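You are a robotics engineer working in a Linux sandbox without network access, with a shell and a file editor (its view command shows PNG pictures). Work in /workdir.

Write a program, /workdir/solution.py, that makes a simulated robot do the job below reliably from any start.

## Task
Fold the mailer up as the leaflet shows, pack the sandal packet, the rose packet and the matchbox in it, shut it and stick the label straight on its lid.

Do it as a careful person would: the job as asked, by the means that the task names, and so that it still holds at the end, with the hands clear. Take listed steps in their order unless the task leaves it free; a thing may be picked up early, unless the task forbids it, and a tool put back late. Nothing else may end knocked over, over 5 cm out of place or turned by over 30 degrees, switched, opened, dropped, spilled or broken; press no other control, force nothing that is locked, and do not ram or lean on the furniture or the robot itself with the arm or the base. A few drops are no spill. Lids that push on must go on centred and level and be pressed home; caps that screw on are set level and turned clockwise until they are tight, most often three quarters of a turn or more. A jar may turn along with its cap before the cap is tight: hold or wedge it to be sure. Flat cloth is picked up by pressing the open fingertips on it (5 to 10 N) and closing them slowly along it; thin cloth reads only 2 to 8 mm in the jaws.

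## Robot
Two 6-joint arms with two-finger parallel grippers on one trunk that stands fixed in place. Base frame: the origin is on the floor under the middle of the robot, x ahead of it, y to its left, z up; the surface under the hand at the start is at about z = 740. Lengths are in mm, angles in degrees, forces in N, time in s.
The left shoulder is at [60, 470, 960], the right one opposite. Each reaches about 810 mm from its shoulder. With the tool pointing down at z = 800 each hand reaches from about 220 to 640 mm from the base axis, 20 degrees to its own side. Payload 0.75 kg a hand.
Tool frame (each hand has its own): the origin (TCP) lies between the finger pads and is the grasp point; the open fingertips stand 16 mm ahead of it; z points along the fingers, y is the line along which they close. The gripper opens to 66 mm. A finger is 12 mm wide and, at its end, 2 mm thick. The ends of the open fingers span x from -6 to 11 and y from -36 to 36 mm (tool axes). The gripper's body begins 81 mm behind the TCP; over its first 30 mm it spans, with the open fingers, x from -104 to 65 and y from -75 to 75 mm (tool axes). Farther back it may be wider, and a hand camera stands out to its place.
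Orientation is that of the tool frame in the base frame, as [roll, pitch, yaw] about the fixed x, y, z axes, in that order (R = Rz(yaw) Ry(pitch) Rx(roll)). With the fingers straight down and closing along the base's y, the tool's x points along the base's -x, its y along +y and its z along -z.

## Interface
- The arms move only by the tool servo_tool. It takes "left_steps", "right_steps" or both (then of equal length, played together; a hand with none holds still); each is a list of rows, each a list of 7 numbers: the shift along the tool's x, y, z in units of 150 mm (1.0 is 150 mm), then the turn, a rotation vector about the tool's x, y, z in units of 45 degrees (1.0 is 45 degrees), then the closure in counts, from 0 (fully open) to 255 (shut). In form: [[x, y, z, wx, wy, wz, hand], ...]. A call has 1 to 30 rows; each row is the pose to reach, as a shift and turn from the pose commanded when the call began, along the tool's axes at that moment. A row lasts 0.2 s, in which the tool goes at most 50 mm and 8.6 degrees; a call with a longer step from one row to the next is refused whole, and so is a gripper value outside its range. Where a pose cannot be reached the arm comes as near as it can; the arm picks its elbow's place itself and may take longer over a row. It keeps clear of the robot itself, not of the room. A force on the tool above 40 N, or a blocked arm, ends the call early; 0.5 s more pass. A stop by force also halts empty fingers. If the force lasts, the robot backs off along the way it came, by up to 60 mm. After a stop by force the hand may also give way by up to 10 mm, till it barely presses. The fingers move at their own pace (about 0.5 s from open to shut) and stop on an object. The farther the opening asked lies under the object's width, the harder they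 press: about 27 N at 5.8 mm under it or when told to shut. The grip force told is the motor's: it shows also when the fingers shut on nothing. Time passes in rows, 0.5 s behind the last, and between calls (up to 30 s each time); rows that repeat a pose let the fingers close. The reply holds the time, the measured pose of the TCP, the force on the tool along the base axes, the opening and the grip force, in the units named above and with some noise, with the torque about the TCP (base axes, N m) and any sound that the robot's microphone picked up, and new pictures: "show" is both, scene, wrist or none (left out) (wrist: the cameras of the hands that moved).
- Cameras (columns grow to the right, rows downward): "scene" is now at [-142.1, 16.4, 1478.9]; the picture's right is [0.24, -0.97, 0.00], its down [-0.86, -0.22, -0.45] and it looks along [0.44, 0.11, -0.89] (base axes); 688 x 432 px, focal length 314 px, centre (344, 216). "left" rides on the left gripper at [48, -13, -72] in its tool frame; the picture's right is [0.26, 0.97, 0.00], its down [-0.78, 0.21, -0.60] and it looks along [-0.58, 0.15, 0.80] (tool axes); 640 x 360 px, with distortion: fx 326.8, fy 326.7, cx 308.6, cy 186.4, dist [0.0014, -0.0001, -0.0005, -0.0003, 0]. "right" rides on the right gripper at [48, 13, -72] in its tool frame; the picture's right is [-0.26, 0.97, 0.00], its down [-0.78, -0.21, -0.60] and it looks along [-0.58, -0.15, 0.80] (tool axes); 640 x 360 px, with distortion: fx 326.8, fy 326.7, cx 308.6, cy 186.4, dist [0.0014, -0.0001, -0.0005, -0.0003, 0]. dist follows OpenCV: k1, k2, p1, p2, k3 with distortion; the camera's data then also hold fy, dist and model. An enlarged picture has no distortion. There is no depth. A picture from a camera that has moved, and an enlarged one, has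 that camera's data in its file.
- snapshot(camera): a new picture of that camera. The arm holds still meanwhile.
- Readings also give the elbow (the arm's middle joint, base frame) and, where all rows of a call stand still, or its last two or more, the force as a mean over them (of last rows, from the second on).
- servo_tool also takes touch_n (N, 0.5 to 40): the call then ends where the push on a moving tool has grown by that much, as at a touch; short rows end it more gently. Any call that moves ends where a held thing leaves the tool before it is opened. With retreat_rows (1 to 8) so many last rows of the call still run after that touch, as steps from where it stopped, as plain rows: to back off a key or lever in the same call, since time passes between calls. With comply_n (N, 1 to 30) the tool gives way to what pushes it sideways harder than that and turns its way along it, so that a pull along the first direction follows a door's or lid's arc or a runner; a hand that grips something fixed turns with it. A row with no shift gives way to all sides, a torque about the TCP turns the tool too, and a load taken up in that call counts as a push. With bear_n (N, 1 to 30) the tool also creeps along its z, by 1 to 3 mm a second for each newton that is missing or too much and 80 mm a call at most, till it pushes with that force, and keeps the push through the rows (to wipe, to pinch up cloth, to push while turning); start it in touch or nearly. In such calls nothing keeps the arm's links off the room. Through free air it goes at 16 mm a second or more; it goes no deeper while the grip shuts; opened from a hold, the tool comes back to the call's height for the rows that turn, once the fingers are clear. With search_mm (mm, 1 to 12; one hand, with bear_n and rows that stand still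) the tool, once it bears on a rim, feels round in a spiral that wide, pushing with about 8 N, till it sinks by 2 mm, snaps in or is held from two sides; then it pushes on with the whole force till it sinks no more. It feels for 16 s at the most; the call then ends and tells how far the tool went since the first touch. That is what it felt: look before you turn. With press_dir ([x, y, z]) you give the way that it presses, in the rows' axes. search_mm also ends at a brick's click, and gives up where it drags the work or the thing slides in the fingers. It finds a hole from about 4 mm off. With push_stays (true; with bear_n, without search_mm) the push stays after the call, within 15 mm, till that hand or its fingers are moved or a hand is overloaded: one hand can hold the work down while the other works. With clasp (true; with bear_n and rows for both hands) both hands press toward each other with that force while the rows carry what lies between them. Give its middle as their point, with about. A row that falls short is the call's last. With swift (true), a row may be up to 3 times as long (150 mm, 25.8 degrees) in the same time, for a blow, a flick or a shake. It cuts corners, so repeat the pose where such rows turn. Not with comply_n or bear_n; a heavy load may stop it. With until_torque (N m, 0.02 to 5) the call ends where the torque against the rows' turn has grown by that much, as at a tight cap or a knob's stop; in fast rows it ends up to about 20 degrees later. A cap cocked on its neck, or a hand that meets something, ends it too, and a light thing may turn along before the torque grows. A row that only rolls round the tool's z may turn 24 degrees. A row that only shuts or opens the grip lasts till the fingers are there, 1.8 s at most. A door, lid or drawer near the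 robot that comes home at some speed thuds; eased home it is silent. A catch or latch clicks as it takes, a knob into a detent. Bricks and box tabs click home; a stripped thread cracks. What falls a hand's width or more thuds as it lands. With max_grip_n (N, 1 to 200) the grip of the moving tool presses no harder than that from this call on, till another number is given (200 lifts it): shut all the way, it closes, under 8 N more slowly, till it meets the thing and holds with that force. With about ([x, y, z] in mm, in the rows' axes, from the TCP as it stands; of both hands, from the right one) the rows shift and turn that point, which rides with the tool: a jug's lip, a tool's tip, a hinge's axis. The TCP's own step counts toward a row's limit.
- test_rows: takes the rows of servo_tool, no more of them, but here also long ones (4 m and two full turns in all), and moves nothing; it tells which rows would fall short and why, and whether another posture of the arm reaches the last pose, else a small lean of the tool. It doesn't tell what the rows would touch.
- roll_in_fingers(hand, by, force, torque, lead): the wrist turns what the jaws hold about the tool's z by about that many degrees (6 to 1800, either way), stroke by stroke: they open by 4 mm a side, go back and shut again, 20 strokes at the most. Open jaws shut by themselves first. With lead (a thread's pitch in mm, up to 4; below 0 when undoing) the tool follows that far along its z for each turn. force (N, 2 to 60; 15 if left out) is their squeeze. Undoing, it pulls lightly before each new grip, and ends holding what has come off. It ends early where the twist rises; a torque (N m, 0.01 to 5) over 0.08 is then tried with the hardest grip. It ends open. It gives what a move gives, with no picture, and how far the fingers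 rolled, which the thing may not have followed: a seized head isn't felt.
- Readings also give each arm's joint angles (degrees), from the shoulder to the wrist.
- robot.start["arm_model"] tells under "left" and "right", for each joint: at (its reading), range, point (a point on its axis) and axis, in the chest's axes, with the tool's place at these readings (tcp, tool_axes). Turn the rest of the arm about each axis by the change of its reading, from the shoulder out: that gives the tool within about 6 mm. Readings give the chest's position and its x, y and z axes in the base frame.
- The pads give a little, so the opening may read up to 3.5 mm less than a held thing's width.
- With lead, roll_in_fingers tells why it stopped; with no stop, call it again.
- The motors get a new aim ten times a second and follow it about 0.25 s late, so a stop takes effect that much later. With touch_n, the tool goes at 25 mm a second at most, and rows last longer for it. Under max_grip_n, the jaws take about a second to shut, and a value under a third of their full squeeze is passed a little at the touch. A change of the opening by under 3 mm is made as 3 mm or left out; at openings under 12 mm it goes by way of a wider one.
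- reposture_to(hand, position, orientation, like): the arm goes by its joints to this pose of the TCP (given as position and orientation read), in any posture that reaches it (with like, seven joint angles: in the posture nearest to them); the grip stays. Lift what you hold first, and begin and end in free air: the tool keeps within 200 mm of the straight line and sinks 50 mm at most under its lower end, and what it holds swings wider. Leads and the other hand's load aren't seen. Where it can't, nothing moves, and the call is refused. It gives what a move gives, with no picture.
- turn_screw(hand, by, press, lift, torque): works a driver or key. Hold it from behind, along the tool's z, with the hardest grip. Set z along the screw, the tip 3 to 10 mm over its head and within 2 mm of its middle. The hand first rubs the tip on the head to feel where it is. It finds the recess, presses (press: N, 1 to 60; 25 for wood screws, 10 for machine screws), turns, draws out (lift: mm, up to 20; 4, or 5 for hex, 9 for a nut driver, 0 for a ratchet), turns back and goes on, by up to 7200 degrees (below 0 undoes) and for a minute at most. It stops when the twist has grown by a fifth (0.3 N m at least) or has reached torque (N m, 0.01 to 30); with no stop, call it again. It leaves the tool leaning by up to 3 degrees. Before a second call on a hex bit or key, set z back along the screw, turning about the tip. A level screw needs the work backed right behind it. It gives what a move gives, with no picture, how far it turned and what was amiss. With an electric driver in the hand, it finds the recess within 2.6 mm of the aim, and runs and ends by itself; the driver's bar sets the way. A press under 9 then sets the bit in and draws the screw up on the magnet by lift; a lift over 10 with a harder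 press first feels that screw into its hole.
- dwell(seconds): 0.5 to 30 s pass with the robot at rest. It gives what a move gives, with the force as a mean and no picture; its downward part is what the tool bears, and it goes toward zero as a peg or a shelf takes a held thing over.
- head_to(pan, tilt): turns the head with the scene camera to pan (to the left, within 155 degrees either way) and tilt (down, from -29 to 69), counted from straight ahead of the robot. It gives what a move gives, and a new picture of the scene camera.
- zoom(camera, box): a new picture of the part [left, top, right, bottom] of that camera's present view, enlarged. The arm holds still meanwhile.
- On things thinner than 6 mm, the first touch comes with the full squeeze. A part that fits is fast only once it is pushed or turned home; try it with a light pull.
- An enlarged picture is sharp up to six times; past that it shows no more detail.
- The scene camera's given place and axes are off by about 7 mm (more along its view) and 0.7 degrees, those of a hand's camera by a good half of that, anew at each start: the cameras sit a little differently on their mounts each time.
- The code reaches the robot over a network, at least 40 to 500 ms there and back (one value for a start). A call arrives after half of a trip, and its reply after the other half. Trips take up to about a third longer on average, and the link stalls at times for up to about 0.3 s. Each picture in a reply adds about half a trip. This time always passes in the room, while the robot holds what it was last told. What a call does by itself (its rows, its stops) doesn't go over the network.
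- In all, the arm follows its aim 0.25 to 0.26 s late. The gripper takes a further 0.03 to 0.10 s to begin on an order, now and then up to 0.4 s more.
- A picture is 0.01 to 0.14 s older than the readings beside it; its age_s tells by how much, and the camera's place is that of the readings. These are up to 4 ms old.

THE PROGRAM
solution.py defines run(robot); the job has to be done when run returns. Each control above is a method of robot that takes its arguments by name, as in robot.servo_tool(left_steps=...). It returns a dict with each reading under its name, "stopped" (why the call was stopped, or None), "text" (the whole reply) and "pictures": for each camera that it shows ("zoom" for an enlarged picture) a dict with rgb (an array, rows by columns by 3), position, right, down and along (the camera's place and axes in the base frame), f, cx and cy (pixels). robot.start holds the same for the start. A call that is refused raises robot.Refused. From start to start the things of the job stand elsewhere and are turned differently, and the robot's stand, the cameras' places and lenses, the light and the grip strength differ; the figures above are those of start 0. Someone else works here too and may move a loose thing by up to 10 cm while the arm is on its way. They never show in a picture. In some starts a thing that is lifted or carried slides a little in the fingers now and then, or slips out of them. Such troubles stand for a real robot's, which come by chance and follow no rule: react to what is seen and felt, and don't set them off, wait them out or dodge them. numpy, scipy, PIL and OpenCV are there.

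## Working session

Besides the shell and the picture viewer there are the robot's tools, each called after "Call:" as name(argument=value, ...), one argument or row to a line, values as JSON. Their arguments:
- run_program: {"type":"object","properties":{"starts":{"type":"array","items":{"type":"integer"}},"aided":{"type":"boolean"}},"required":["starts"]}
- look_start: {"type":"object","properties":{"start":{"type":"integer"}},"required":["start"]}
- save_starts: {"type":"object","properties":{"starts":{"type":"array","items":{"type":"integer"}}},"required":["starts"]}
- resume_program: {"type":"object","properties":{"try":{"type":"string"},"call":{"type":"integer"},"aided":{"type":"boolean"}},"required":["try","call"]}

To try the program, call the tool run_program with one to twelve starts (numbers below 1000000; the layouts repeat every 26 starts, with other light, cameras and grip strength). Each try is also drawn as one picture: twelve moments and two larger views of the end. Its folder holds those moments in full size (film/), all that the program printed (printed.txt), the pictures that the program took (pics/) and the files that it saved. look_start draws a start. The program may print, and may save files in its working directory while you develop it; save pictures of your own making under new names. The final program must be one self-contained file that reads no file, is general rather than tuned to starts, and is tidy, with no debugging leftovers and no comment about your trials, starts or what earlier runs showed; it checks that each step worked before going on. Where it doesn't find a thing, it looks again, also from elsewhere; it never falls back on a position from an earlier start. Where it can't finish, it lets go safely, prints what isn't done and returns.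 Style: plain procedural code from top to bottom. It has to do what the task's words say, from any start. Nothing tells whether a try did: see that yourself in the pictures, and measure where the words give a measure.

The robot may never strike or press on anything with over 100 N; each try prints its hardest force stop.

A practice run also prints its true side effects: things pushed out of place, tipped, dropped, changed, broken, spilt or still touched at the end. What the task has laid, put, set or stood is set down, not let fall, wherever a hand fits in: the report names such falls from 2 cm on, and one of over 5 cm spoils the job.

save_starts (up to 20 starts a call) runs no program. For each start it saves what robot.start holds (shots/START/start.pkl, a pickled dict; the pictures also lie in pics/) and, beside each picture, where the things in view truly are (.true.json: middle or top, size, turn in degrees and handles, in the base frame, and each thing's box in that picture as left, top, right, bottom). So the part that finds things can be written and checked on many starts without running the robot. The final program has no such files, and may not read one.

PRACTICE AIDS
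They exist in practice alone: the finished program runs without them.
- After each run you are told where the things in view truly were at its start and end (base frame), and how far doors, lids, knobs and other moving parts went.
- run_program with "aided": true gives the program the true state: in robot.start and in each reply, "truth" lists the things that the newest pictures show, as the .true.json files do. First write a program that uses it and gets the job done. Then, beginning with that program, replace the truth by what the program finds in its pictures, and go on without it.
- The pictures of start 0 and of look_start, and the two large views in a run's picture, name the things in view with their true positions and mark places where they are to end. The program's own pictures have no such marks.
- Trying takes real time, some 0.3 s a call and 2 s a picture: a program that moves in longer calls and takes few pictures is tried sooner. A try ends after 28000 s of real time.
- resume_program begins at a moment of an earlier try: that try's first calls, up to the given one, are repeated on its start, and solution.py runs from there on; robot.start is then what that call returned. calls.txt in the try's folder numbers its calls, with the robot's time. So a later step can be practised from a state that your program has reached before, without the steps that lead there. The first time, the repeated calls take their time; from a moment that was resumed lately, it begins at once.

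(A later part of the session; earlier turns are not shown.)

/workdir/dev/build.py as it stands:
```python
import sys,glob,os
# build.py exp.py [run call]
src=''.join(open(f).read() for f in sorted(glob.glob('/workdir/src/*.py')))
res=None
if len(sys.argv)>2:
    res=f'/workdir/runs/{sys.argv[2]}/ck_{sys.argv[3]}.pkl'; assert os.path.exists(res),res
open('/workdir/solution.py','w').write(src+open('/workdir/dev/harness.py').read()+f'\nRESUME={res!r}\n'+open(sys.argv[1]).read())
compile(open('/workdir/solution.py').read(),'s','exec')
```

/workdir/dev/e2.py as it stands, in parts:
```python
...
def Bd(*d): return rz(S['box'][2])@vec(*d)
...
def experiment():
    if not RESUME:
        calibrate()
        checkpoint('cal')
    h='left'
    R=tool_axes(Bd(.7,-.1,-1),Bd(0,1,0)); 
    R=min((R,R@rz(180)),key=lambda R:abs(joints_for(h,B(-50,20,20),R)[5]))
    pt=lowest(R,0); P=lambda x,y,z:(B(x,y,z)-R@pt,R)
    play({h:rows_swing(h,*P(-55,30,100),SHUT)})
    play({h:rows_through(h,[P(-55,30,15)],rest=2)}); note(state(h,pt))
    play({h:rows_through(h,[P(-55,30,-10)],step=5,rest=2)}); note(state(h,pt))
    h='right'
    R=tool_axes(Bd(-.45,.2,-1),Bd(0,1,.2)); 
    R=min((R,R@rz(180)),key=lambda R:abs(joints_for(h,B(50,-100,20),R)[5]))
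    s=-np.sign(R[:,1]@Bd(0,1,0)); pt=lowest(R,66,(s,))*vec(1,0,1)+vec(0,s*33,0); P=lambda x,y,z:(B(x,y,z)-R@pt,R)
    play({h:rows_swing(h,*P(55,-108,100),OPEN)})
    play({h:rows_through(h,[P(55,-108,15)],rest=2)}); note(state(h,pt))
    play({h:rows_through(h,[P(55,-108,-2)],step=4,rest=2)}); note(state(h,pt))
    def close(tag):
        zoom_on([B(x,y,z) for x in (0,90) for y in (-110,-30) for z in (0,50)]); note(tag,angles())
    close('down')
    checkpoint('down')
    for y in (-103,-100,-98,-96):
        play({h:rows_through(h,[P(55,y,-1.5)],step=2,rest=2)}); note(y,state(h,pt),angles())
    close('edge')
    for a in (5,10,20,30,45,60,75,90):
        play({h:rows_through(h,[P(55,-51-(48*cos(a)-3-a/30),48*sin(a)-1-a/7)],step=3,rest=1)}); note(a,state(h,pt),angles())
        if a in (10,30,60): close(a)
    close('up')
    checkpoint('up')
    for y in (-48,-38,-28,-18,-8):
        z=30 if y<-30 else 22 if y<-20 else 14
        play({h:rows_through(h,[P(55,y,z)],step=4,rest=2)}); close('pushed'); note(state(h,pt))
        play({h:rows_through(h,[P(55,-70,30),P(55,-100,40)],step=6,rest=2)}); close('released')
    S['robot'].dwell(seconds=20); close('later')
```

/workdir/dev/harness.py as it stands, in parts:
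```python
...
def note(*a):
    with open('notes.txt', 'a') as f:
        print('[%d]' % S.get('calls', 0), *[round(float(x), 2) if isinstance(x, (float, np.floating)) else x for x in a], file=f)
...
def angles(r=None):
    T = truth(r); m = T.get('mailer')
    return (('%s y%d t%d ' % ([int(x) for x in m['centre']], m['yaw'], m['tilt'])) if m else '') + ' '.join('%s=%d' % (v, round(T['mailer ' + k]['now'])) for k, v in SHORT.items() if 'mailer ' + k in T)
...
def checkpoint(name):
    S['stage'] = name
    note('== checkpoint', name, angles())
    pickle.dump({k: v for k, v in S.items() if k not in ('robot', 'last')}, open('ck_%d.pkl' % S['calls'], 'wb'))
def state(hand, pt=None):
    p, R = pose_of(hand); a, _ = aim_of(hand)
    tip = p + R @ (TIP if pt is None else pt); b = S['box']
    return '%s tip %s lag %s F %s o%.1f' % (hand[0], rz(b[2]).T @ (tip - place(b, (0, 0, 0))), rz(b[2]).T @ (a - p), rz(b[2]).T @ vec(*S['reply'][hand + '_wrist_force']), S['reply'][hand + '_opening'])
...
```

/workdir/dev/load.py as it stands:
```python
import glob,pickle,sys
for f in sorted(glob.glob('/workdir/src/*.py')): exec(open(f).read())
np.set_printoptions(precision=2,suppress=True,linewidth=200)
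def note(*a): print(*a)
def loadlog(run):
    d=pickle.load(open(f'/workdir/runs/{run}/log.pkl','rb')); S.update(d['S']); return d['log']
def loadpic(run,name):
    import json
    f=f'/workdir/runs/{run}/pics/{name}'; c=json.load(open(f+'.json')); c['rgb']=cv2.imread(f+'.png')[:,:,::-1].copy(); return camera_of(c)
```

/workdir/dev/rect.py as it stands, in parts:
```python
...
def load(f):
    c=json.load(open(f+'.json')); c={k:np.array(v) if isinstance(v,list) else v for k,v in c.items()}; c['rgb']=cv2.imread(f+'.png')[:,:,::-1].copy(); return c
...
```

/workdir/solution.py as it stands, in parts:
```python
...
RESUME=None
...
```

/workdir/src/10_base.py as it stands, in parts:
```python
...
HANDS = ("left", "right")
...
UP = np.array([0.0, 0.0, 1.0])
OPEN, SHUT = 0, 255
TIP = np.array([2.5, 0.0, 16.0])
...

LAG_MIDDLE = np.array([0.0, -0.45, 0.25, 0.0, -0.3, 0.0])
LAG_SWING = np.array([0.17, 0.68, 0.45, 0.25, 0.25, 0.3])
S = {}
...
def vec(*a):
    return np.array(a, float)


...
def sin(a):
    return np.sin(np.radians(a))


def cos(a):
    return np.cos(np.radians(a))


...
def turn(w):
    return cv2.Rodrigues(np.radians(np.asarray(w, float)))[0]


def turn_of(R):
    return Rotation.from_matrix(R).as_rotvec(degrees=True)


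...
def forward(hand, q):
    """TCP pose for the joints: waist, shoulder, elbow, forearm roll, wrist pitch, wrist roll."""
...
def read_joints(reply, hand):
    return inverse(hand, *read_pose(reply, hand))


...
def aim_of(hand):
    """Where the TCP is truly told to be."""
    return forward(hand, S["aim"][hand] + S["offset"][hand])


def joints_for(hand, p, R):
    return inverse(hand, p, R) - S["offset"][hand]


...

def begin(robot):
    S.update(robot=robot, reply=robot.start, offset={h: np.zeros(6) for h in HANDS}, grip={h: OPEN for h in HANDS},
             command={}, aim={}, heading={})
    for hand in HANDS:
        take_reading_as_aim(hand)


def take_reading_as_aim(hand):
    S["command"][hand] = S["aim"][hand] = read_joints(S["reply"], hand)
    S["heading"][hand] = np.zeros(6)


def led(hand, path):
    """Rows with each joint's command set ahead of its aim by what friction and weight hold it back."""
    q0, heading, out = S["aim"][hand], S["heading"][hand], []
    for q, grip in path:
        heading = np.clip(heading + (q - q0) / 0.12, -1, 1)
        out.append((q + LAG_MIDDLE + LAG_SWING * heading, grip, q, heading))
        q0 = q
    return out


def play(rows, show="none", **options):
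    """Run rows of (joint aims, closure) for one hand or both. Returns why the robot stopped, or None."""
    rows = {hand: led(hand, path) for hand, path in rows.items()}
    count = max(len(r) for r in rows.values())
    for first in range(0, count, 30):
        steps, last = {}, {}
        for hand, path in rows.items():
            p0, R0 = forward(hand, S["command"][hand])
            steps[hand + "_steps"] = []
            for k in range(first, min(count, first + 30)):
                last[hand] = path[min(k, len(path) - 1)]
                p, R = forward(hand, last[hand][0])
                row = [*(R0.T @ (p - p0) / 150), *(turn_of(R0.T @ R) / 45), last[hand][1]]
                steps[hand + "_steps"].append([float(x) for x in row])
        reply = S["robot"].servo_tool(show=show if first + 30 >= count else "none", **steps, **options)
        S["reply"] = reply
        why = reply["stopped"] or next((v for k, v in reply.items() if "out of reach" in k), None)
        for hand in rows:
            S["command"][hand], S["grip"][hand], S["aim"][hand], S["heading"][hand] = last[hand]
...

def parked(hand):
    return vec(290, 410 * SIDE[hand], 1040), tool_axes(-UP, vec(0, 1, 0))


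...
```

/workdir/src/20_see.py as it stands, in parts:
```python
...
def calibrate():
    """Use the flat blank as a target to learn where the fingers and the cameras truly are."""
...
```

```bash
cd /workdir && cat >> dev/load.py <<'E'
def jac(h,q):
    p,R=forward(h,q); J=np.zeros((6,6))
    for j in range(6):
        d=np.zeros(6); d[j]=.01; p2,R2=forward(h,q+d); J[:3,j]=(p2-p)/1000/np.radians(.01); J[3:,j]=turn_of(R2@R.T)/.01
    return J
E
python3 - <<'E'
exec(open('dev/load.py').read())
L=loadlog('006_start7')
for h,rg in (('left',range(26,58)),('right',range(61,93))):
    T=[];LG=[];W=[]
    for a,b in zip(L,L[1:]):
        if a['n'] in rg:
            r=a['reply'];q=read_joints(r,h); c=b['command'][h]
            F=r.get(h+'_mean force',r[h+'_wrist_force']); J=jac(h,q)
            W.append(np.r_[F,r[h+'_ft_torque']]); T.append(J.T@W[-1]); LG.append(c-q)
    T=np.array(T);LG=np.array(LG);W=np.array(W)
    print(J.round(2))
    A=np.c_[LG,np.ones(len(T))]
    x=np.linalg.lstsq(A,-T,rcond=None)[0]; print(h,'\n',x.T,'\n',(A@x+T).std(0),T.std(0))
    if h=='left': print(np.c_[LG,-T][16:])
E
```

```text
[[ 0.42 -0.12 -0.24  0.05 -0.11  0.  ]
 [ 0.31  0.16  0.32  0.04  0.15  0.  ]
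 [ 0.   -0.53 -0.29 -0.   -0.09  0.  ]
 [ 0.    0.8   0.8   0.41  0.8   0.25]
 [-0.    0.59  0.59 -0.55  0.59 -0.34]
 [ 1.    0.    0.   -0.72 -0.   -0.9 ]]
left 
 [[ 1.89  0.02  0.11 -0.44 -0.04 -0.37  0.02]
 [ 2.52  3.85  3.88 -2.23  0.47 -2.55 -0.66]
 [ 0.02  0.47  6.    0.59  0.69  1.19 -1.78]
 [-0.14  0.01  0.   -0.12 -0.02 -0.1  -0.02]
 [-0.28 -0.29  2.54  0.36  0.77  0.73 -0.6 ]
 [-0.31  0.   -0.01 -0.09 -0.01 -0.06 -0.01]] 
 [0.12 0.46 0.53 0.02 0.23 0.02] [0.24 2.06 1.69 0.03 0.85 0.04]
[[-0.16  0.47  0.53  0.47 -0.64 -0.46 -0.27  1.95  1.66  0.02  0.44  0.04]
 [-0.14  0.41  0.45  0.18 -0.71 -0.15 -0.23  1.62  0.66  0.02 -0.02  0.04]
 [-0.12  0.32  0.45  0.22 -0.82 -0.17 -0.13  1.35 -0.06  0.   -0.36  0.01]
 [-0.11  0.33  0.4   0.16 -0.69 -0.1  -0.16  1.6   0.33  0.01 -0.19  0.03]
 [-0.1   0.45  0.34  0.12 -0.64 -0.07 -0.    1.52  0.11  0.03 -0.29  0.03]
 [-0.16  0.6   0.37  0.46 -0.61 -0.45 -0.16  2.68 -0.01  0.   -0.49  0.02]
 [-0.17  0.88  0.33  0.41 -0.65 -0.43 -0.3   3.64  0.65  0.   -0.24  0.03]
 [-0.12  1.19  0.28  0.23 -0.61 -0.22  0.14  5.03  0.56  0.02 -0.5   0.01]
 [-0.15  1.5   0.23  0.5  -0.47 -0.53 -0.25  6.36  0.41 -0.01 -0.74  0.01]
 [-0.13  1.83  0.47  0.32 -0.64 -0.36 -0.16  8.31  0.64  0.04 -0.81  0.05]
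 [-0.13  0.87  0.63  0.32  0.16 -0.36 -0.22  5.06  2.23 -0.04  0.75 -0.02]
 [-0.15  0.42  0.74  0.5   0.11 -0.53 -0.31  2.76  1.92  0.05  0.87  0.07]
 [-0.12  0.07  0.77  0.2   0.11 -0.2   0.11  2.1   2.86  0.02  1.38  0.01]
 [-0.14 -0.23  0.75  0.38  0.04 -0.37 -0.27  1.63  3.24 -0.02  1.67  0.01]
 [-0.11 -0.52  0.78  0.27 -0.12 -0.31 -0.03  0.59  2.54 -0.03  1.43 -0.03]
 [-0.14 -0.97  0.82  0.47 -0.19 -0.5  -0.24 -0.46  2.37  0.01  1.47  0.03]]
[[-0.51 -0.1  -0.18 -0.08 -0.08  0.  ]
 [ 0.31 -0.17 -0.3   0.04 -0.16  0.  ]
 [ 0.   -0.6  -0.33 -0.01 -0.09  0.  ]
 [-0.   -0.86 -0.86  0.41 -0.88  0.25]
 [-0.    0.5   0.5   0.7   0.47  0.37]
 [ 1.    0.    0.   -0.58 -0.05 -0.9 ]]
right 
 [[ 0.97  0.17  0.08  0.78 -0.18  0.52 -0.26]
 [-1.71  3.38  4.19 -2.95  0.99 -2.27  0.28]
 [ 1.35 -0.38  4.32 -3.63  0.48 -3.75 -1.11]
 [-0.1  -0.    0.06  0.04  0.05  0.04  0.01]
 [ 1.02 -0.95  1.74 -1.18  0.49 -1.42 -0.59]
 [-0.22 -0.02  0.02 -0.03  0.05  0.01  0.03]] 
 [0.13 0.5  0.66 0.03 0.32 0.03] [0.21 1.92 1.8  0.04 1.02 0.05]
```

```bash
cd /workdir && python3 - <<'E'
exec(open('dev/load.py').read())
for h in HANDS:
  for mode in (0,1):
    A=[];Y=[]
    for run in ('006_start7','007_start7'):
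        L=loadlog(run)
        for a,b in zip(L,L[1:]):
            r=a['reply']
            if a['name']=='servo_tool' and h+'_mean force' in r:
                q=read_joints(r,h); c=b['command'][h]; J=jac(h,q); Jv=J[:3]; F=vec(*r[h+'_mean force'])
                P=np.linalg.pinv(Jv.T) if mode==0 else np.c_[np.linalg.inv(Jv[:,:3].T),np.zeros((3,3))]
                A.append(np.c_[P*(c-q),P*Jv[2],P[:,1:3]]); Y.append(-F)
    A=np.concatenate(A);Y=np.concatenate(Y); x=np.linalg.lstsq(A,Y,rcond=None)[0]
    print(h,mode,x,(A@x-Y).reshape(-1,3).std(0),Y.reshape(-1,3).std(0))
E
```

```text
left 0 [  1.04   3.25   3.49   1.12   2.88  -0.    -0.    -3.01 -18.35  10.86   6.17   0.    -0.41  -4.84] [1.67 2.36 1.76] [3.93 4.45 5.51]
left 1 [ -0.02   2.71   1.69   0.    -0.     0.     0.    -5.79 -16.2    0.     0.     0.    -1.29  -4.37] [2.   2.1  2.15] [3.93 4.45 5.51]
right 0 [  0.74   3.16   3.18   0.77   2.43  -0.     0.    -2.82 -24.31  20.09  26.81   0.    -0.57  -6.54] [1.79 3.05 2.06] [3.88 5.93 3.59]
right 1 [-0.08  3.03  1.4   0.    0.    0.   -0.   -6.97 -9.28  0.    0.    0.   -1.87 -2.54] [1.71 2.74 2.52] [3.88 5.93 3.59]
```

```bash
cd /workdir && python3 - <<'E'
s=open('/workdir/src/10_base.py').read()
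s=s.replace('''LAG_MIDDLE =''','''STIFFNESS = np.array([1.0, 4.6, 4.0, 0.17, 0.65, 0.18])
LAG_MIDDLE =''')
a=s.index('def begin(robot)'); b=s.index('def parked')
s=s[:a]+'''def begin(robot):
    S.update(robot=robot, reply=robot.start, offset={h: np.zeros(6) for h in HANDS}, grip={h: OPEN for h in HANDS},
             command={}, aim={}, push={}, heading={})
    for hand in HANDS:
        take_reading_as_aim(hand)


def take_reading_as_aim(hand):
    S["command"][hand] = S["aim"][hand] = read_joints(S["reply"], hand)
    S["push"][hand], S["heading"][hand] = np.zeros(3), np.zeros(6)


def wind_up(hand, q, push):
    """How far the soft joints must be told past their place for the fingertips to push with that force."""
    if not push.any():
        return np.zeros(6)
    tips = [p + R @ TIP for p, R in (forward(hand, q + d) for d in np.vstack([np.zeros(6), np.eye(6) * 0.01]))]
    return (np.array(tips[1:]) - tips[0]) @ push / (1000 * np.radians(0.01)) / STIFFNESS


def led(hand, path):
    """Commands for rows: each joint is told ahead of its aim by what load, friction and weight hold it back."""
    before, heading, out = S["aim"][hand] + wind_up(hand, S["aim"][hand], S["push"][hand]), S["heading"][hand], []
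    for q, grip, push in path:
        loaded = q + wind_up(hand, q, push)
        heading = np.clip(heading + (loaded - before) / 0.12, -1, 1)
        out.append(dict(command=loaded + LAG_MIDDLE + LAG_SWING * heading, grip=grip, aim=q, push=push, heading=heading))
        before = loaded
    return out


def play(rows, show="none", **options):
    """Run rows of (joint aims, closure, push) for one hand or both. Returns why the robot stopped, or None."""
    rows = {hand: led(hand, path) for hand, path in rows.items()}
    count = max(len(r) for r in rows.values())
    for first in range(0, count, 30):
        steps, last = {}, {}
        for hand, path in rows.items():
            p0, R0 = forward(hand, S["command"][hand])
            steps[hand + "_steps"] = []
            for k in range(first, min(count, first + 30)):
                last[hand] = path[min(k, len(path) - 1)]
                p, R = forward(hand, last[hand]["command"])
                row = [*(R0.T @ (p - p0) / 150), *(turn_of(R0.T @ R) / 45), last[hand]["grip"]]
                steps[hand + "_steps"].append([float(x) for x in row])
        reply = S["robot"].servo_tool(show=show if first + 30 >= count else "none", **steps, **options)
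        S["reply"] = reply
        why = reply["stopped"] or next((v for k, v in reply.items() if "out of reach" in k), None)
        for hand in rows:
            for name, value in last[hand].items():
                S[name][hand] = value
            if why:
                take_reading_as_aim(hand)
        if why:
            return why
    return None


def rows_through(hand, poses, step=20.0, grip=None, rest=0):
    """Rows that take the TCP along straight lines through true poses: (position, axes) or (position, axes, push)."""
    grip = S["grip"][hand] if grip is None else grip
    (p0, R0), f0 = aim_of(hand), S["push"][hand]
    rows = []
    for p, R, *push in poses:
        w, f = turn_of(R0.T @ R), push[0] if push else np.zeros(3)
        n = int(max(np.linalg.norm(p - p0) / step, np.linalg.norm(w) / min(5.5, step * 0.7),
                    np.linalg.norm(f - f0) / 4, 0.5) + 0.999)
        for t in np.arange(1, n + 1) / n:
            rows.append((joints_for(hand, p0 + (p - p0) * t, R0 @ turn(w * t)), grip, f0 + (f - f0) * t))
        p0, R0, f0 = p, R, f
    return rows + rows[-1:] * rest


def rows_swing(hand, p, R, grip=None, rest=0):
    """Rows that take the arm to a true pose by its joints, easing in and out."""
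    grip = S["grip"][hand] if grip is None else grip
    q0, q1 = S["aim"][hand], joints_for(hand, p, R)
    poses = [forward(hand, q0 + (q1 - q0) * t) for t in np.linspace(0, 1, 11)]
    rate = max(max(np.linalg.norm(b[0] - a[0]) / 42, np.linalg.norm(turn_of(a[1].T @ b[1])) / 7.2)
               for a, b in zip(poses, poses[1:]))
    speeds = np.r_[0.5, np.ones(int(rate * 10)), 0.5, 0.2]
    rows = [(q0 + (q1 - q0) * t, grip, np.zeros(3)) for t in np.cumsum(speeds) / speeds.sum()]
    return rows + rows[-1:] * rest


'''+s[b:]
open('/workdir/src/10_base.py','w').write(s)
s=open('dev/e2.py').read()
s=s.replace("[P(-55,30,-10)],step=5,rest=2)}); note(state(h,pt))","[P(-55,30,1.5),(*P(-55,30,1.5),-UP*14)],step=4,rest=2)}); note(state(h,pt),angles())")
s=s.replace("""    for y in (-103,-100,-98,-96):
        play({h:rows_through(h,[P(55,y,-1.5)],step=2,rest=2)}); note(y,state(h,pt),angles())""","""    for y,f in ((-103,2),(-100,2),(-99,4),(-99,6)):
        play({h:rows_through(h,[(*P(55,y,0),Bd(0,f,-1.5))],step=2,rest=2)}); note(y,state(h,pt),angles())""")
s=s.replace("[P(55,-51-(48*cos(a)-3-a/30),48*sin(a)-1-a/7)]","[(*P(55,-51-(48*cos(a)-a/20),48*sin(a)-1-a/7),Bd(0,max(0,4-a/15),0))]")
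s=s.replace("""    if not RESUME:
        calibrate()
        checkpoint('cal')
""","""    if not RESUME:
        calibrate()
        checkpoint('cal')
    S.setdefault('push',{h:np.zeros(3) for h in HANDS})
""")
open('dev/e2.py','w').write(s)
E
python3 dev/build.py dev/e2.py 007_start7 24
```

```text
(no output)
```

Call:
resume_program(
  try="007_start7",
  call=24,
  aided=true,
)

```text
start 7: the program ran to its end; ended at 192 s after 46 calls; force stops 0; side effects: order is still touched; picture: runs/008_start7/film.png
truly, at the start (base frame, mm): mailer middle [372.0, 41.0, 741.0], turned -100.0 degrees; sandal packet middle [483.0, -224.0, 751.0], turned -105.0 degrees; mailer inside top [376.0, 40.0, 742.0], turned -100.0 degrees; rose packet middle [542.0, -129.0, 751.0], turned 152.0 degrees; matchbox middle [354.0, -236.0, 748.0], turned 0.0 degrees; label middle [436.0, 347.0, 815.0], turned -108.0 degrees; mailer left front ear middle [317.0, 157.0, 741.0], turned to -0.0 degrees (shut 90.0, open 0.0); mailer left outer wall middle [391.0, 149.0, 741.0], turned to -0.0 degrees (shut 90.0, open 0.0); mailer front wall middle [299.0, 53.0, 741.0], turned to 0.0 degrees (shut 90.0, open 0.0); mailer left wall top middle [395.0, 175.0, 741.0], turned to -0.0 degrees (shut 90.0, open 0.0); mailer left inner wall middle [399.0, 201.0, 741.0], turned to 0.0 degrees (shut 90.0, open 0.0); mailer right inner wall middle [345.0, -119.0, 741.0], turned to 0.0 degrees (shut 90.0, open 0.0); mailer left back ear middle [462.0, 133.0, 741.0], turned to 0.0 degrees (shut 90.0, open 0.0); mailer right wall top middle [350.0, -93.0, 741.0], turned to -0.0 degrees (shut 90.0, open 0.0); mailer back wall middle [446.0, 28.0, 741.0], turned to -0.0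 degrees (shut 90.0, open 0.0); mailer right outer wall middle [354.0, -67.0, 741.0], turned to -0.0 degrees (shut 90.0, open 0.0)
truly, at the end (base frame, mm): mailer middle [380.0, 43.0, 741.0], turned -94.0 degrees; sandal packet middle [483.0, -224.0, 751.0], turned -105.0 degrees; mailer inside top [384.0, 42.0, 742.0], turned -94.0 degrees; rose packet middle [545.0, -130.0, 751.0], turned 147.0 degrees; matchbox middle [354.0, -236.0, 748.0], turned 0.0 degrees; label middle [436.0, 347.0, 815.0], turned -108.0 degrees; mailer left outer wall middle [387.0, 152.0, 741.0], turned to 0.0 degrees (shut 90.0, open 0.0); mailer left back ear middle [460.0, 143.0, 741.0], turned to 0.1 degrees (shut 90.0, open 0.0); mailer back wall middle [455.0, 38.0, 741.0], turned to 0.0 degrees (shut 90.0, open 0.0); mailer left wall top middle [389.0, 179.0, 741.0], turned to -0.0 degrees (shut 90.0, open 0.0); mailer front wall middle [306.0, 47.0, 741.0], turned to 0.2 degrees (shut 90.0, open 0.0); mailer right front ear middle [300.0, -58.0, 741.0], turned to 0.0 degrees (shut 90.0, open 0.0); mailer left inner wall middle [390.0, 204.0, 741.0], turned to -0.0 degrees (shut 90.0, open 0.0); mailer left front ear middle [314.0, 152.0, 741.0], turned to 0.1 degrees (shut 90.0, open 0.0); mailer right outer wall middle [373.0, -67.0, 741.0], turned to 0.1 degrees (shut 90.0, open 0.0); mailer left lid wing middle [537.0, 128.0, 741.0], turned to 0.0 degrees (shut 90.0, open 0.0)
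truly, parts that move: mailer left front ear turns from 90 (shut) to 0 (open) degrees: -0 at the start, -0 to 0.1 on the way, 0.1 at the end; mailer left outer wall turns from 90 (shut) to 0 (open) degrees: -0 at the start, -0 to -0 on the way, 0 at the end; mailer front wall turns from 90 (shut) to 0 (open) degrees: 0 at the start, 0 to 0.2 on the way, 0.2 at the end; mailer left wall top turns from 90 (shut) to 0 (open) degrees: -0 at the start, -0 to -0 on the way, -0 at the end; mailer left inner wall turns from 90 (shut) to 0 (open) degrees: 0 at the start, 0 to 0 on the way, -0 at the end; mailer right inner wall turns from 90 (shut) to 0 (open) degrees: 0 at the start, 0 to 0 on the way, 0 at the end; mailer left back ear turns from 90 (shut) to 0 (open) degrees: 0 at the start, 0 to 0.1 on the way, 0.1 at the end; mailer right wall top turns from 90 (shut) to 0 (open) degrees: -0 at the start, -0 to -0 on the way, 0 at the end
```

```bash
cd /workdir; ls -d runs/* | tail -1; cat $(ls -d runs/* | tail -1)/notes.txt | sed 's/ B=.*//'
```

```text
runs/008_start7
[26] l tip [-53.   29.8  15.8] lag [-1.9  0.2 -0.8] F [-4.3 -7.9  4.3] o0.0
[27] l tip [-55.1  28.5   1.8] lag [-0.5  1.8 -0.6] F [ 7.3  5.7 22.6] o0.0 [372, 42, 741] y-100 t0 F=0
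[29] r tip [  56.8 -108.3   14.4] lag [-1.7  0.4  0.5] F [ 2.  -0.7  4.9] o66.1
[30] r tip [  57.  -108.2    0.5] lag [-1.6  0.4 -2.7] F [10.1 -2.9  9.6] o65.8
[31] down [372, 42, 741] y-100 t0 F=0
[31] == checkpoint down [372, 42, 741] y-100 t0 F=0
[32] -103 r tip [  56.8 -100.6    0.5] lag [-1.5 -2.3 -0.7] F [ 9.  -4.1  5.3] o66.1 [372, 42, 741] y-100 t0 F=0
[33] -100 r tip [  56.6 -100.5    0.5] lag [-1.2  0.6 -0.7] F [ 9.6 -6.3  4.6] o66.1 [372, 42, 741] y-100 t0 F=0
[34] -99 r tip [ 56.4 -98.4   0.5] lag [-0.6 -0.2 -0.9] F [ 9.  -7.   6.3] o66.1 [373, 42, 741] y-99 t0 F=0
[35] -99 r tip [ 59.3 -87.7   0.4] lag [ -3.6 -10.6  -1.2] F [ 6.7 -7.6  5.2] o66.1 [379, 42, 741] y-94 t0 F=0
[36] edge [380, 42, 741] y-94 t0 F=0
[37] 5 r tip [ 59.6 -81.7   3.9] lag [ -4.5 -16.3  -2.1] F [-1.7 -0.1 -6.5] o66.1 [380, 42, 741] y-94 t0 F=0
[38] 10 r tip [ 59.1 -82.7   6.3] lag [ -4.1 -14.7  -0.9] F [-2.3  1.1 -5.9] o66.1 [380, 42, 741] y-94 t0 F=0
[39] 10 [380, 42, 741] y-94 t0 F=0
[40] 20 r tip [ 58.  -82.6  12. ] lag [ -3.  -12.1   0.1] F [-0.3 -0.5 -6.5] o66.1 [380, 42, 741] y-94 t0 F=0
[41] 30 r tip [ 57.5 -81.6  18.2] lag [-2.5 -9.1  0.1] F [-0.6  0.2 -6.3] o66.1 [380, 42, 741] y-94 t0 F=0
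[42] 30 [380, 42, 741] y-94 t0 F=0
[43] 45 r tip [ 57.  -76.7  25.8] lag [-1.8 -5.7  0.3] F [-2.8  0.7 -6.5] o66.1 [380, 42, 741] y-94 t0 F=0
[44] 60 r tip [ 55.  -72.2  31.3] lag [0.  0.3 0.6] F [-0.3 -0.9 -6.1] o66.1 [380, 42, 741] y-94 t0 F=0
[45] 60 [380, 42, 741] y-94 t0 F=0
[46] 75 r tip [ 54.7 -59.   36. ] lag [ 0.4 -0.5 -1.5] F [ 8.8 -3.2  2.6] o66.1 [380, 42, 741] y-94 t0 F=0
[47] 90 r tip [ 55.2 -46.6  35. ] lag [-0.1  0.2 -1. ] F [ 8.5 -3.4  1.9] o66.1 [380, 42, 741] y-94 t0 F=0
[48] up [380, 42, 741] y-94 t0 F=0
[48] == checkpoint up [380, 42, 741] y-94 t0 F=0
[50] pushed [380, 42, 741] y-94 t0 F=0
[50] r tip [ 55.4 -46.4  30.8] lag [-0.5 -1.5 -0.9] F [ 0.4 -0.1  3.7] o66.1
[52] released [380, 42, 741] y-94 t0 F=0
[54] pushed [380, 42, 741] y-94 t0 F=0
[54] r tip [ 54.9 -37.9  31.2] lag [ 0.2 -0.  -1.3] F [ 9.3 -3.7  2.6] o66.1
[56] released [380, 42, 741] y-94 t0 F=0
[58] pushed [380, 42, 741] y-94 t0 F=0
[58] r tip [ 54.4 -27.5  23.2] lag [ 0.7 -0.4 -1.4] F [ 8.7 -4.2  2.7] o66.1
[60] released [380, 42, 741] y-94 t0 F=0
[62] pushed [380, 42, 741] y-94 t0 F=0
[62] r tip [ 54.6 -17.2  14.8] lag [ 0.5 -0.7 -1. ] F [ 8.1 -3.6  3. ] o66.1
[64] released [380, 42, 741] y-94 t0 F=0
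[66] pushed [380, 42, 741] y-94 t0 F=0
[66] r tip [54.7 -8.  15.3] lag [ 0.3  0.  -1.3] F [ 9.2 -4.8  2.7] o66.1
[68] released [380, 42, 741] y-94 t0 F=0
[70] later [380, 43, 741] y-94 t0 F=0
```

```bash
cd /workdir && sed -i 's/P(-55,30,/P(18,35,/g; s/P(55,/P(25,/g' dev/e2.py && sed -i 's/(-99,4),(-99,6))/(-99,4),(-99,5))/' dev/e2.py && python3 dev/build.py dev/e2.py 007_start7 24
```

```text
(no output)
```

Call:
resume_program(
  try="007_start7",
  call=24,
  aided=true,
)

```text
start 7: the program ran to its end; ended at 192 s after 46 calls; force stops 0; side effects: order is still touched; picture: runs/009_start7/film.png
truly, at the start (base frame, mm): mailer middle [372.0, 41.0, 741.0], turned -100.0 degrees; sandal packet middle [483.0, -224.0, 751.0], turned -105.0 degrees; mailer inside top [376.0, 40.0, 742.0], turned -100.0 degrees; rose packet middle [542.0, -129.0, 751.0], turned 152.0 degrees; matchbox middle [354.0, -236.0, 748.0], turned 0.0 degrees; label middle [436.0, 347.0, 815.0], turned -108.0 degrees; mailer left front ear middle [317.0, 157.0, 741.0], turned to -0.0 degrees (shut 90.0, open 0.0); mailer left outer wall middle [391.0, 149.0, 741.0], turned to -0.0 degrees (shut 90.0, open 0.0); mailer front wall middle [299.0, 53.0, 741.0], turned to 0.0 degrees (shut 90.0, open 0.0); mailer left wall top middle [395.0, 175.0, 741.0], turned to -0.0 degrees (shut 90.0, open 0.0); mailer left inner wall middle [399.0, 201.0, 741.0], turned to 0.0 degrees (shut 90.0, open 0.0); mailer right inner wall middle [345.0, -119.0, 741.0], turned to 0.0 degrees (shut 90.0, open 0.0); mailer left back ear middle [462.0, 133.0, 741.0], turned to 0.0 degrees (shut 90.0, open 0.0); mailer right wall top middle [350.0, -93.0, 741.0], turned to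 -0.0 degrees (shut 90.0, open 0.0); mailer back wall middle [446.0, 28.0, 741.0], turned to -0.0 degrees (shut 90.0, open 0.0); mailer right outer wall middle [354.0, -67.0, 741.0], turned to -0.0 degrees (shut 90.0, open 0.0)
truly, at the end (base frame, mm): mailer middle [374.0, 47.0, 741.0], turned -100.0 degrees; sandal packet middle [483.0, -224.0, 751.0], turned -105.0 degrees; mailer inside top [378.0, 46.0, 742.0], turned -100.0 degrees; rose packet middle [542.0, -129.0, 751.0], turned 152.0 degrees; matchbox middle [354.0, -236.0, 748.0], turned 0.0 degrees; label middle [436.0, 347.0, 815.0], turned -108.0 degrees; mailer back wall middle [448.0, 34.0, 741.0], turned to 0.0 degrees (shut 90.0, open 0.0); mailer front wall middle [301.0, 59.0, 741.0], turned to 0.5 degrees (shut 90.0, open 0.0); mailer right front ear middle [285.0, -45.0, 741.0], turned to 0.0 degrees (shut 90.0, open 0.0); mailer right outer wall middle [356.0, -62.0, 741.0], turned to 0.0 degrees (shut 90.0, open 0.0); mailer lid middle [521.0, 22.0, 741.0], turned to -0.0 degrees (shut 90.0, open 0.0); mailer left back ear middle [464.0, 139.0, 741.0], turned to 0.0 degrees (shut 90.0, open 0.0); mailer left outer wall middle [393.0, 155.0, 741.0], turned to 0.0 degrees (shut 90.0, open 0.0); mailer right wall top middle [352.0, -88.0, 741.0], turned to -0.0 degrees (shut 90.0, open 0.0); mailer right lid wing middle [507.0, -72.0, 741.0], turned to 0.0 degrees (shut 90.0, open 0.0); mailer left front ear middle [319.0, 163.0, 741.0], turned to 0.0 degrees (shut 90.0, open 0.0)
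truly, parts that move: mailer left front ear turns from 90 (shut) to 0 (open) degrees: -0 at the start, -0 to -0 on the way, 0 at the end; mailer left outer wall turns from 90 (shut) to 0 (open) degrees: -0 at the start, -0 to -0 on the way, 0 at the end; mailer front wall turns from 90 (shut) to 0 (open) degrees: 0 at the start, 0 to 2.5 on the way, 0.5 at the end; mailer left wall top turns from 90 (shut) to 0 (open) degrees: -0 at the start, -0 to -0 on the way, -0 at the end; mailer left inner wall turns from 90 (shut) to 0 (open) degrees: 0 at the start, 0 to 0 on the way, 0 at the end; mailer right inner wall turns from 90 (shut) to 0 (open) degrees: 0 at the start, 0 to 0 on the way, -0 at the end; mailer left back ear turns from 90 (shut) to 0 (open) degrees: 0 at the start, 0 to 0 on the way, 0 at the end; mailer right wall top turns from 90 (shut) to 0 (open) degrees: -0 at the start, -0 to -0 on the way, -0 at the end
```

```bash
cd /workdir; ls -d runs/* | tail -1; cat $(ls -d runs/* | tail -1)/notes.txt | sed 's/ B=.*//'
```

```text
runs/009_start7
[26] l tip [20.1 35.3 15.1] lag [-2.1 -0.2 -0. ] F [-6.1 -9.6  4. ] o0.0
[27] l tip [17.7 33.4  1.7] lag [-0.4  2.  -0.5] F [ 8.1  5.2 22.4] o0.0 [372, 42, 741] y-100 t0 F=0
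[29] r tip [  26.4 -108.2   14.5] lag [-1.2  0.3  0.3] F [ 0.5 -0.5  3.6] o66.1
[30] r tip [  26.6 -108.2    0.6] lag [-1.3  0.4 -2.8] F [10.2 -2.4 10.3] o66.1
[31] down [372, 43, 741] y-100 t0 F=0
[31] == checkpoint down [372, 43, 741] y-100 t0 F=0
[32] -103 r tip [  25.6 -105.6    0.5] lag [-0.   3.  -0.9] F [ 8.4 -4.7  6.7] o66.1 [372, 43, 741] y-100 t0 F=0
[33] -100 r tip [  26.1 -100.1    0.5] lag [-0.5  0.2 -0.7] F [10.4 -5.2  4.1] o66.1 [372, 43, 741] y-100 t0 F=0
[34] -99 r tip [ 25.6 -99.9   0.4] lag [ 0.3  1.3 -0.9] F [ 4.9 -7.6  6.8] o66.1 [372, 43, 741] y-100 t0 F=0
[35] -99 r tip [ 25.5 -99.8   0.4] lag [ 0.6  1.4 -0.9] F [ 3.9 -8.9  6. ] o66.1 [372, 43, 741] y-100 t0 F=0
[36] edge [372, 43, 741] y-100 t0 F=0
[37] 5 r tip [ 25.4 -99.8   0.5] lag [0.7 1.8 1.3] F [-9.9 -2.8 -6.6] o66.1 [372, 43, 741] y-100 t0 F=0
[38] 10 r tip [ 25.4 -99.7   2.5] lag [0.6 2.5 2.8] F [-4.7 -3.7 -7.7] o66.1 [372, 43, 741] y-100 t0 F=2
[39] 10 [372, 43, 741] y-100 t0 F=2
[40] 20 r tip [ 29.3 -78.9  11.2] lag [ -4.1 -15.7   0.8] F [-1.   0.6 -7. ] o66.1 [372, 43, 741] y-100 t0 F=0
[41] 30 r tip [ 28.4 -79.   17. ] lag [ -3.1 -11.6   1.2] F [-1.3  0.1 -5.7] o66.1 [372, 43, 741] y-100 t0 F=0
[42] 30 [372, 43, 741] y-100 t0 F=0
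[43] 45 r tip [ 27.7 -76.8  24.2] lag [-2.5 -5.6  2.1] F [-0.5 -0.4 -6.6] o66.1 [372, 43, 741] y-100 t0 F=0
[44] 60 r tip [ 26.1 -71.7  30.1] lag [-0.9 -0.2  1.8] F [-2.   0.1 -6.2] o66.1 [372, 43, 741] y-100 t0 F=0
[45] 60 [372, 43, 741] y-100 t0 F=0
[46] 75 r tip [ 25.  -59.4  35.2] lag [ 0.1 -0.2 -0.7] F [ 9.  -3.4  2.2] o66.1 [372, 43, 741] y-100 t0 F=0
[47] 90 r tip [ 24.9 -46.3  35.1] lag [ 0.1 -0.1 -1.1] F [ 9.7 -3.5  2. ] o66.1 [372, 43, 741] y-100 t0 F=0
[48] up [372, 43, 741] y-100 t0 F=0
[48] == checkpoint up [372, 43, 741] y-100 t0 F=0
[50] pushed [372, 43, 741] y-100 t0 F=0
[50] r tip [ 24.9 -46.1  31. ] lag [ 0.1 -1.8 -1.2] F [ 2.9 -0.   3.1] o66.1
[52] released [372, 43, 741] y-100 t0 F=0
[54] pushed [372, 43, 741] y-100 t0 F=0
[54] r tip [ 25.  -37.5  30.7] lag [-0.2 -0.4 -0.8] F [ 9.9 -4.4  2.4] o66.1
[56] released [372, 43, 741] y-100 t0 F=0
[58] pushed [372, 43, 741] y-100 t0 F=0
[58] r tip [ 22.8 -37.2  22.3] lag [ 2.6  9.1 -0.2] F [13.4 -7.   4.5] o65.5
[60] released [372, 43, 741] y-100 t0 F=0
[62] pushed [374, 47, 741] y-100 t0 F=0
[62] r tip [ 20.5 -33.5  18.1] lag [ 4.8 15.4 -3.9] F [ 21.3 -12.6  12.4] o65.0
[64] released [374, 47, 741] y-100 t0 F=0
[66] pushed [374, 47, 741] y-100 t0 F=0
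[66] r tip [24.2 -7.6 14.6] lag [ 0.6 -0.4 -0.7] F [ 8.7 -4.1  2.5] o66.1
[68] released [374, 47, 741] y-100 t0 F=0
[70] later [374, 47, 741] y-100 t0 F=0
```

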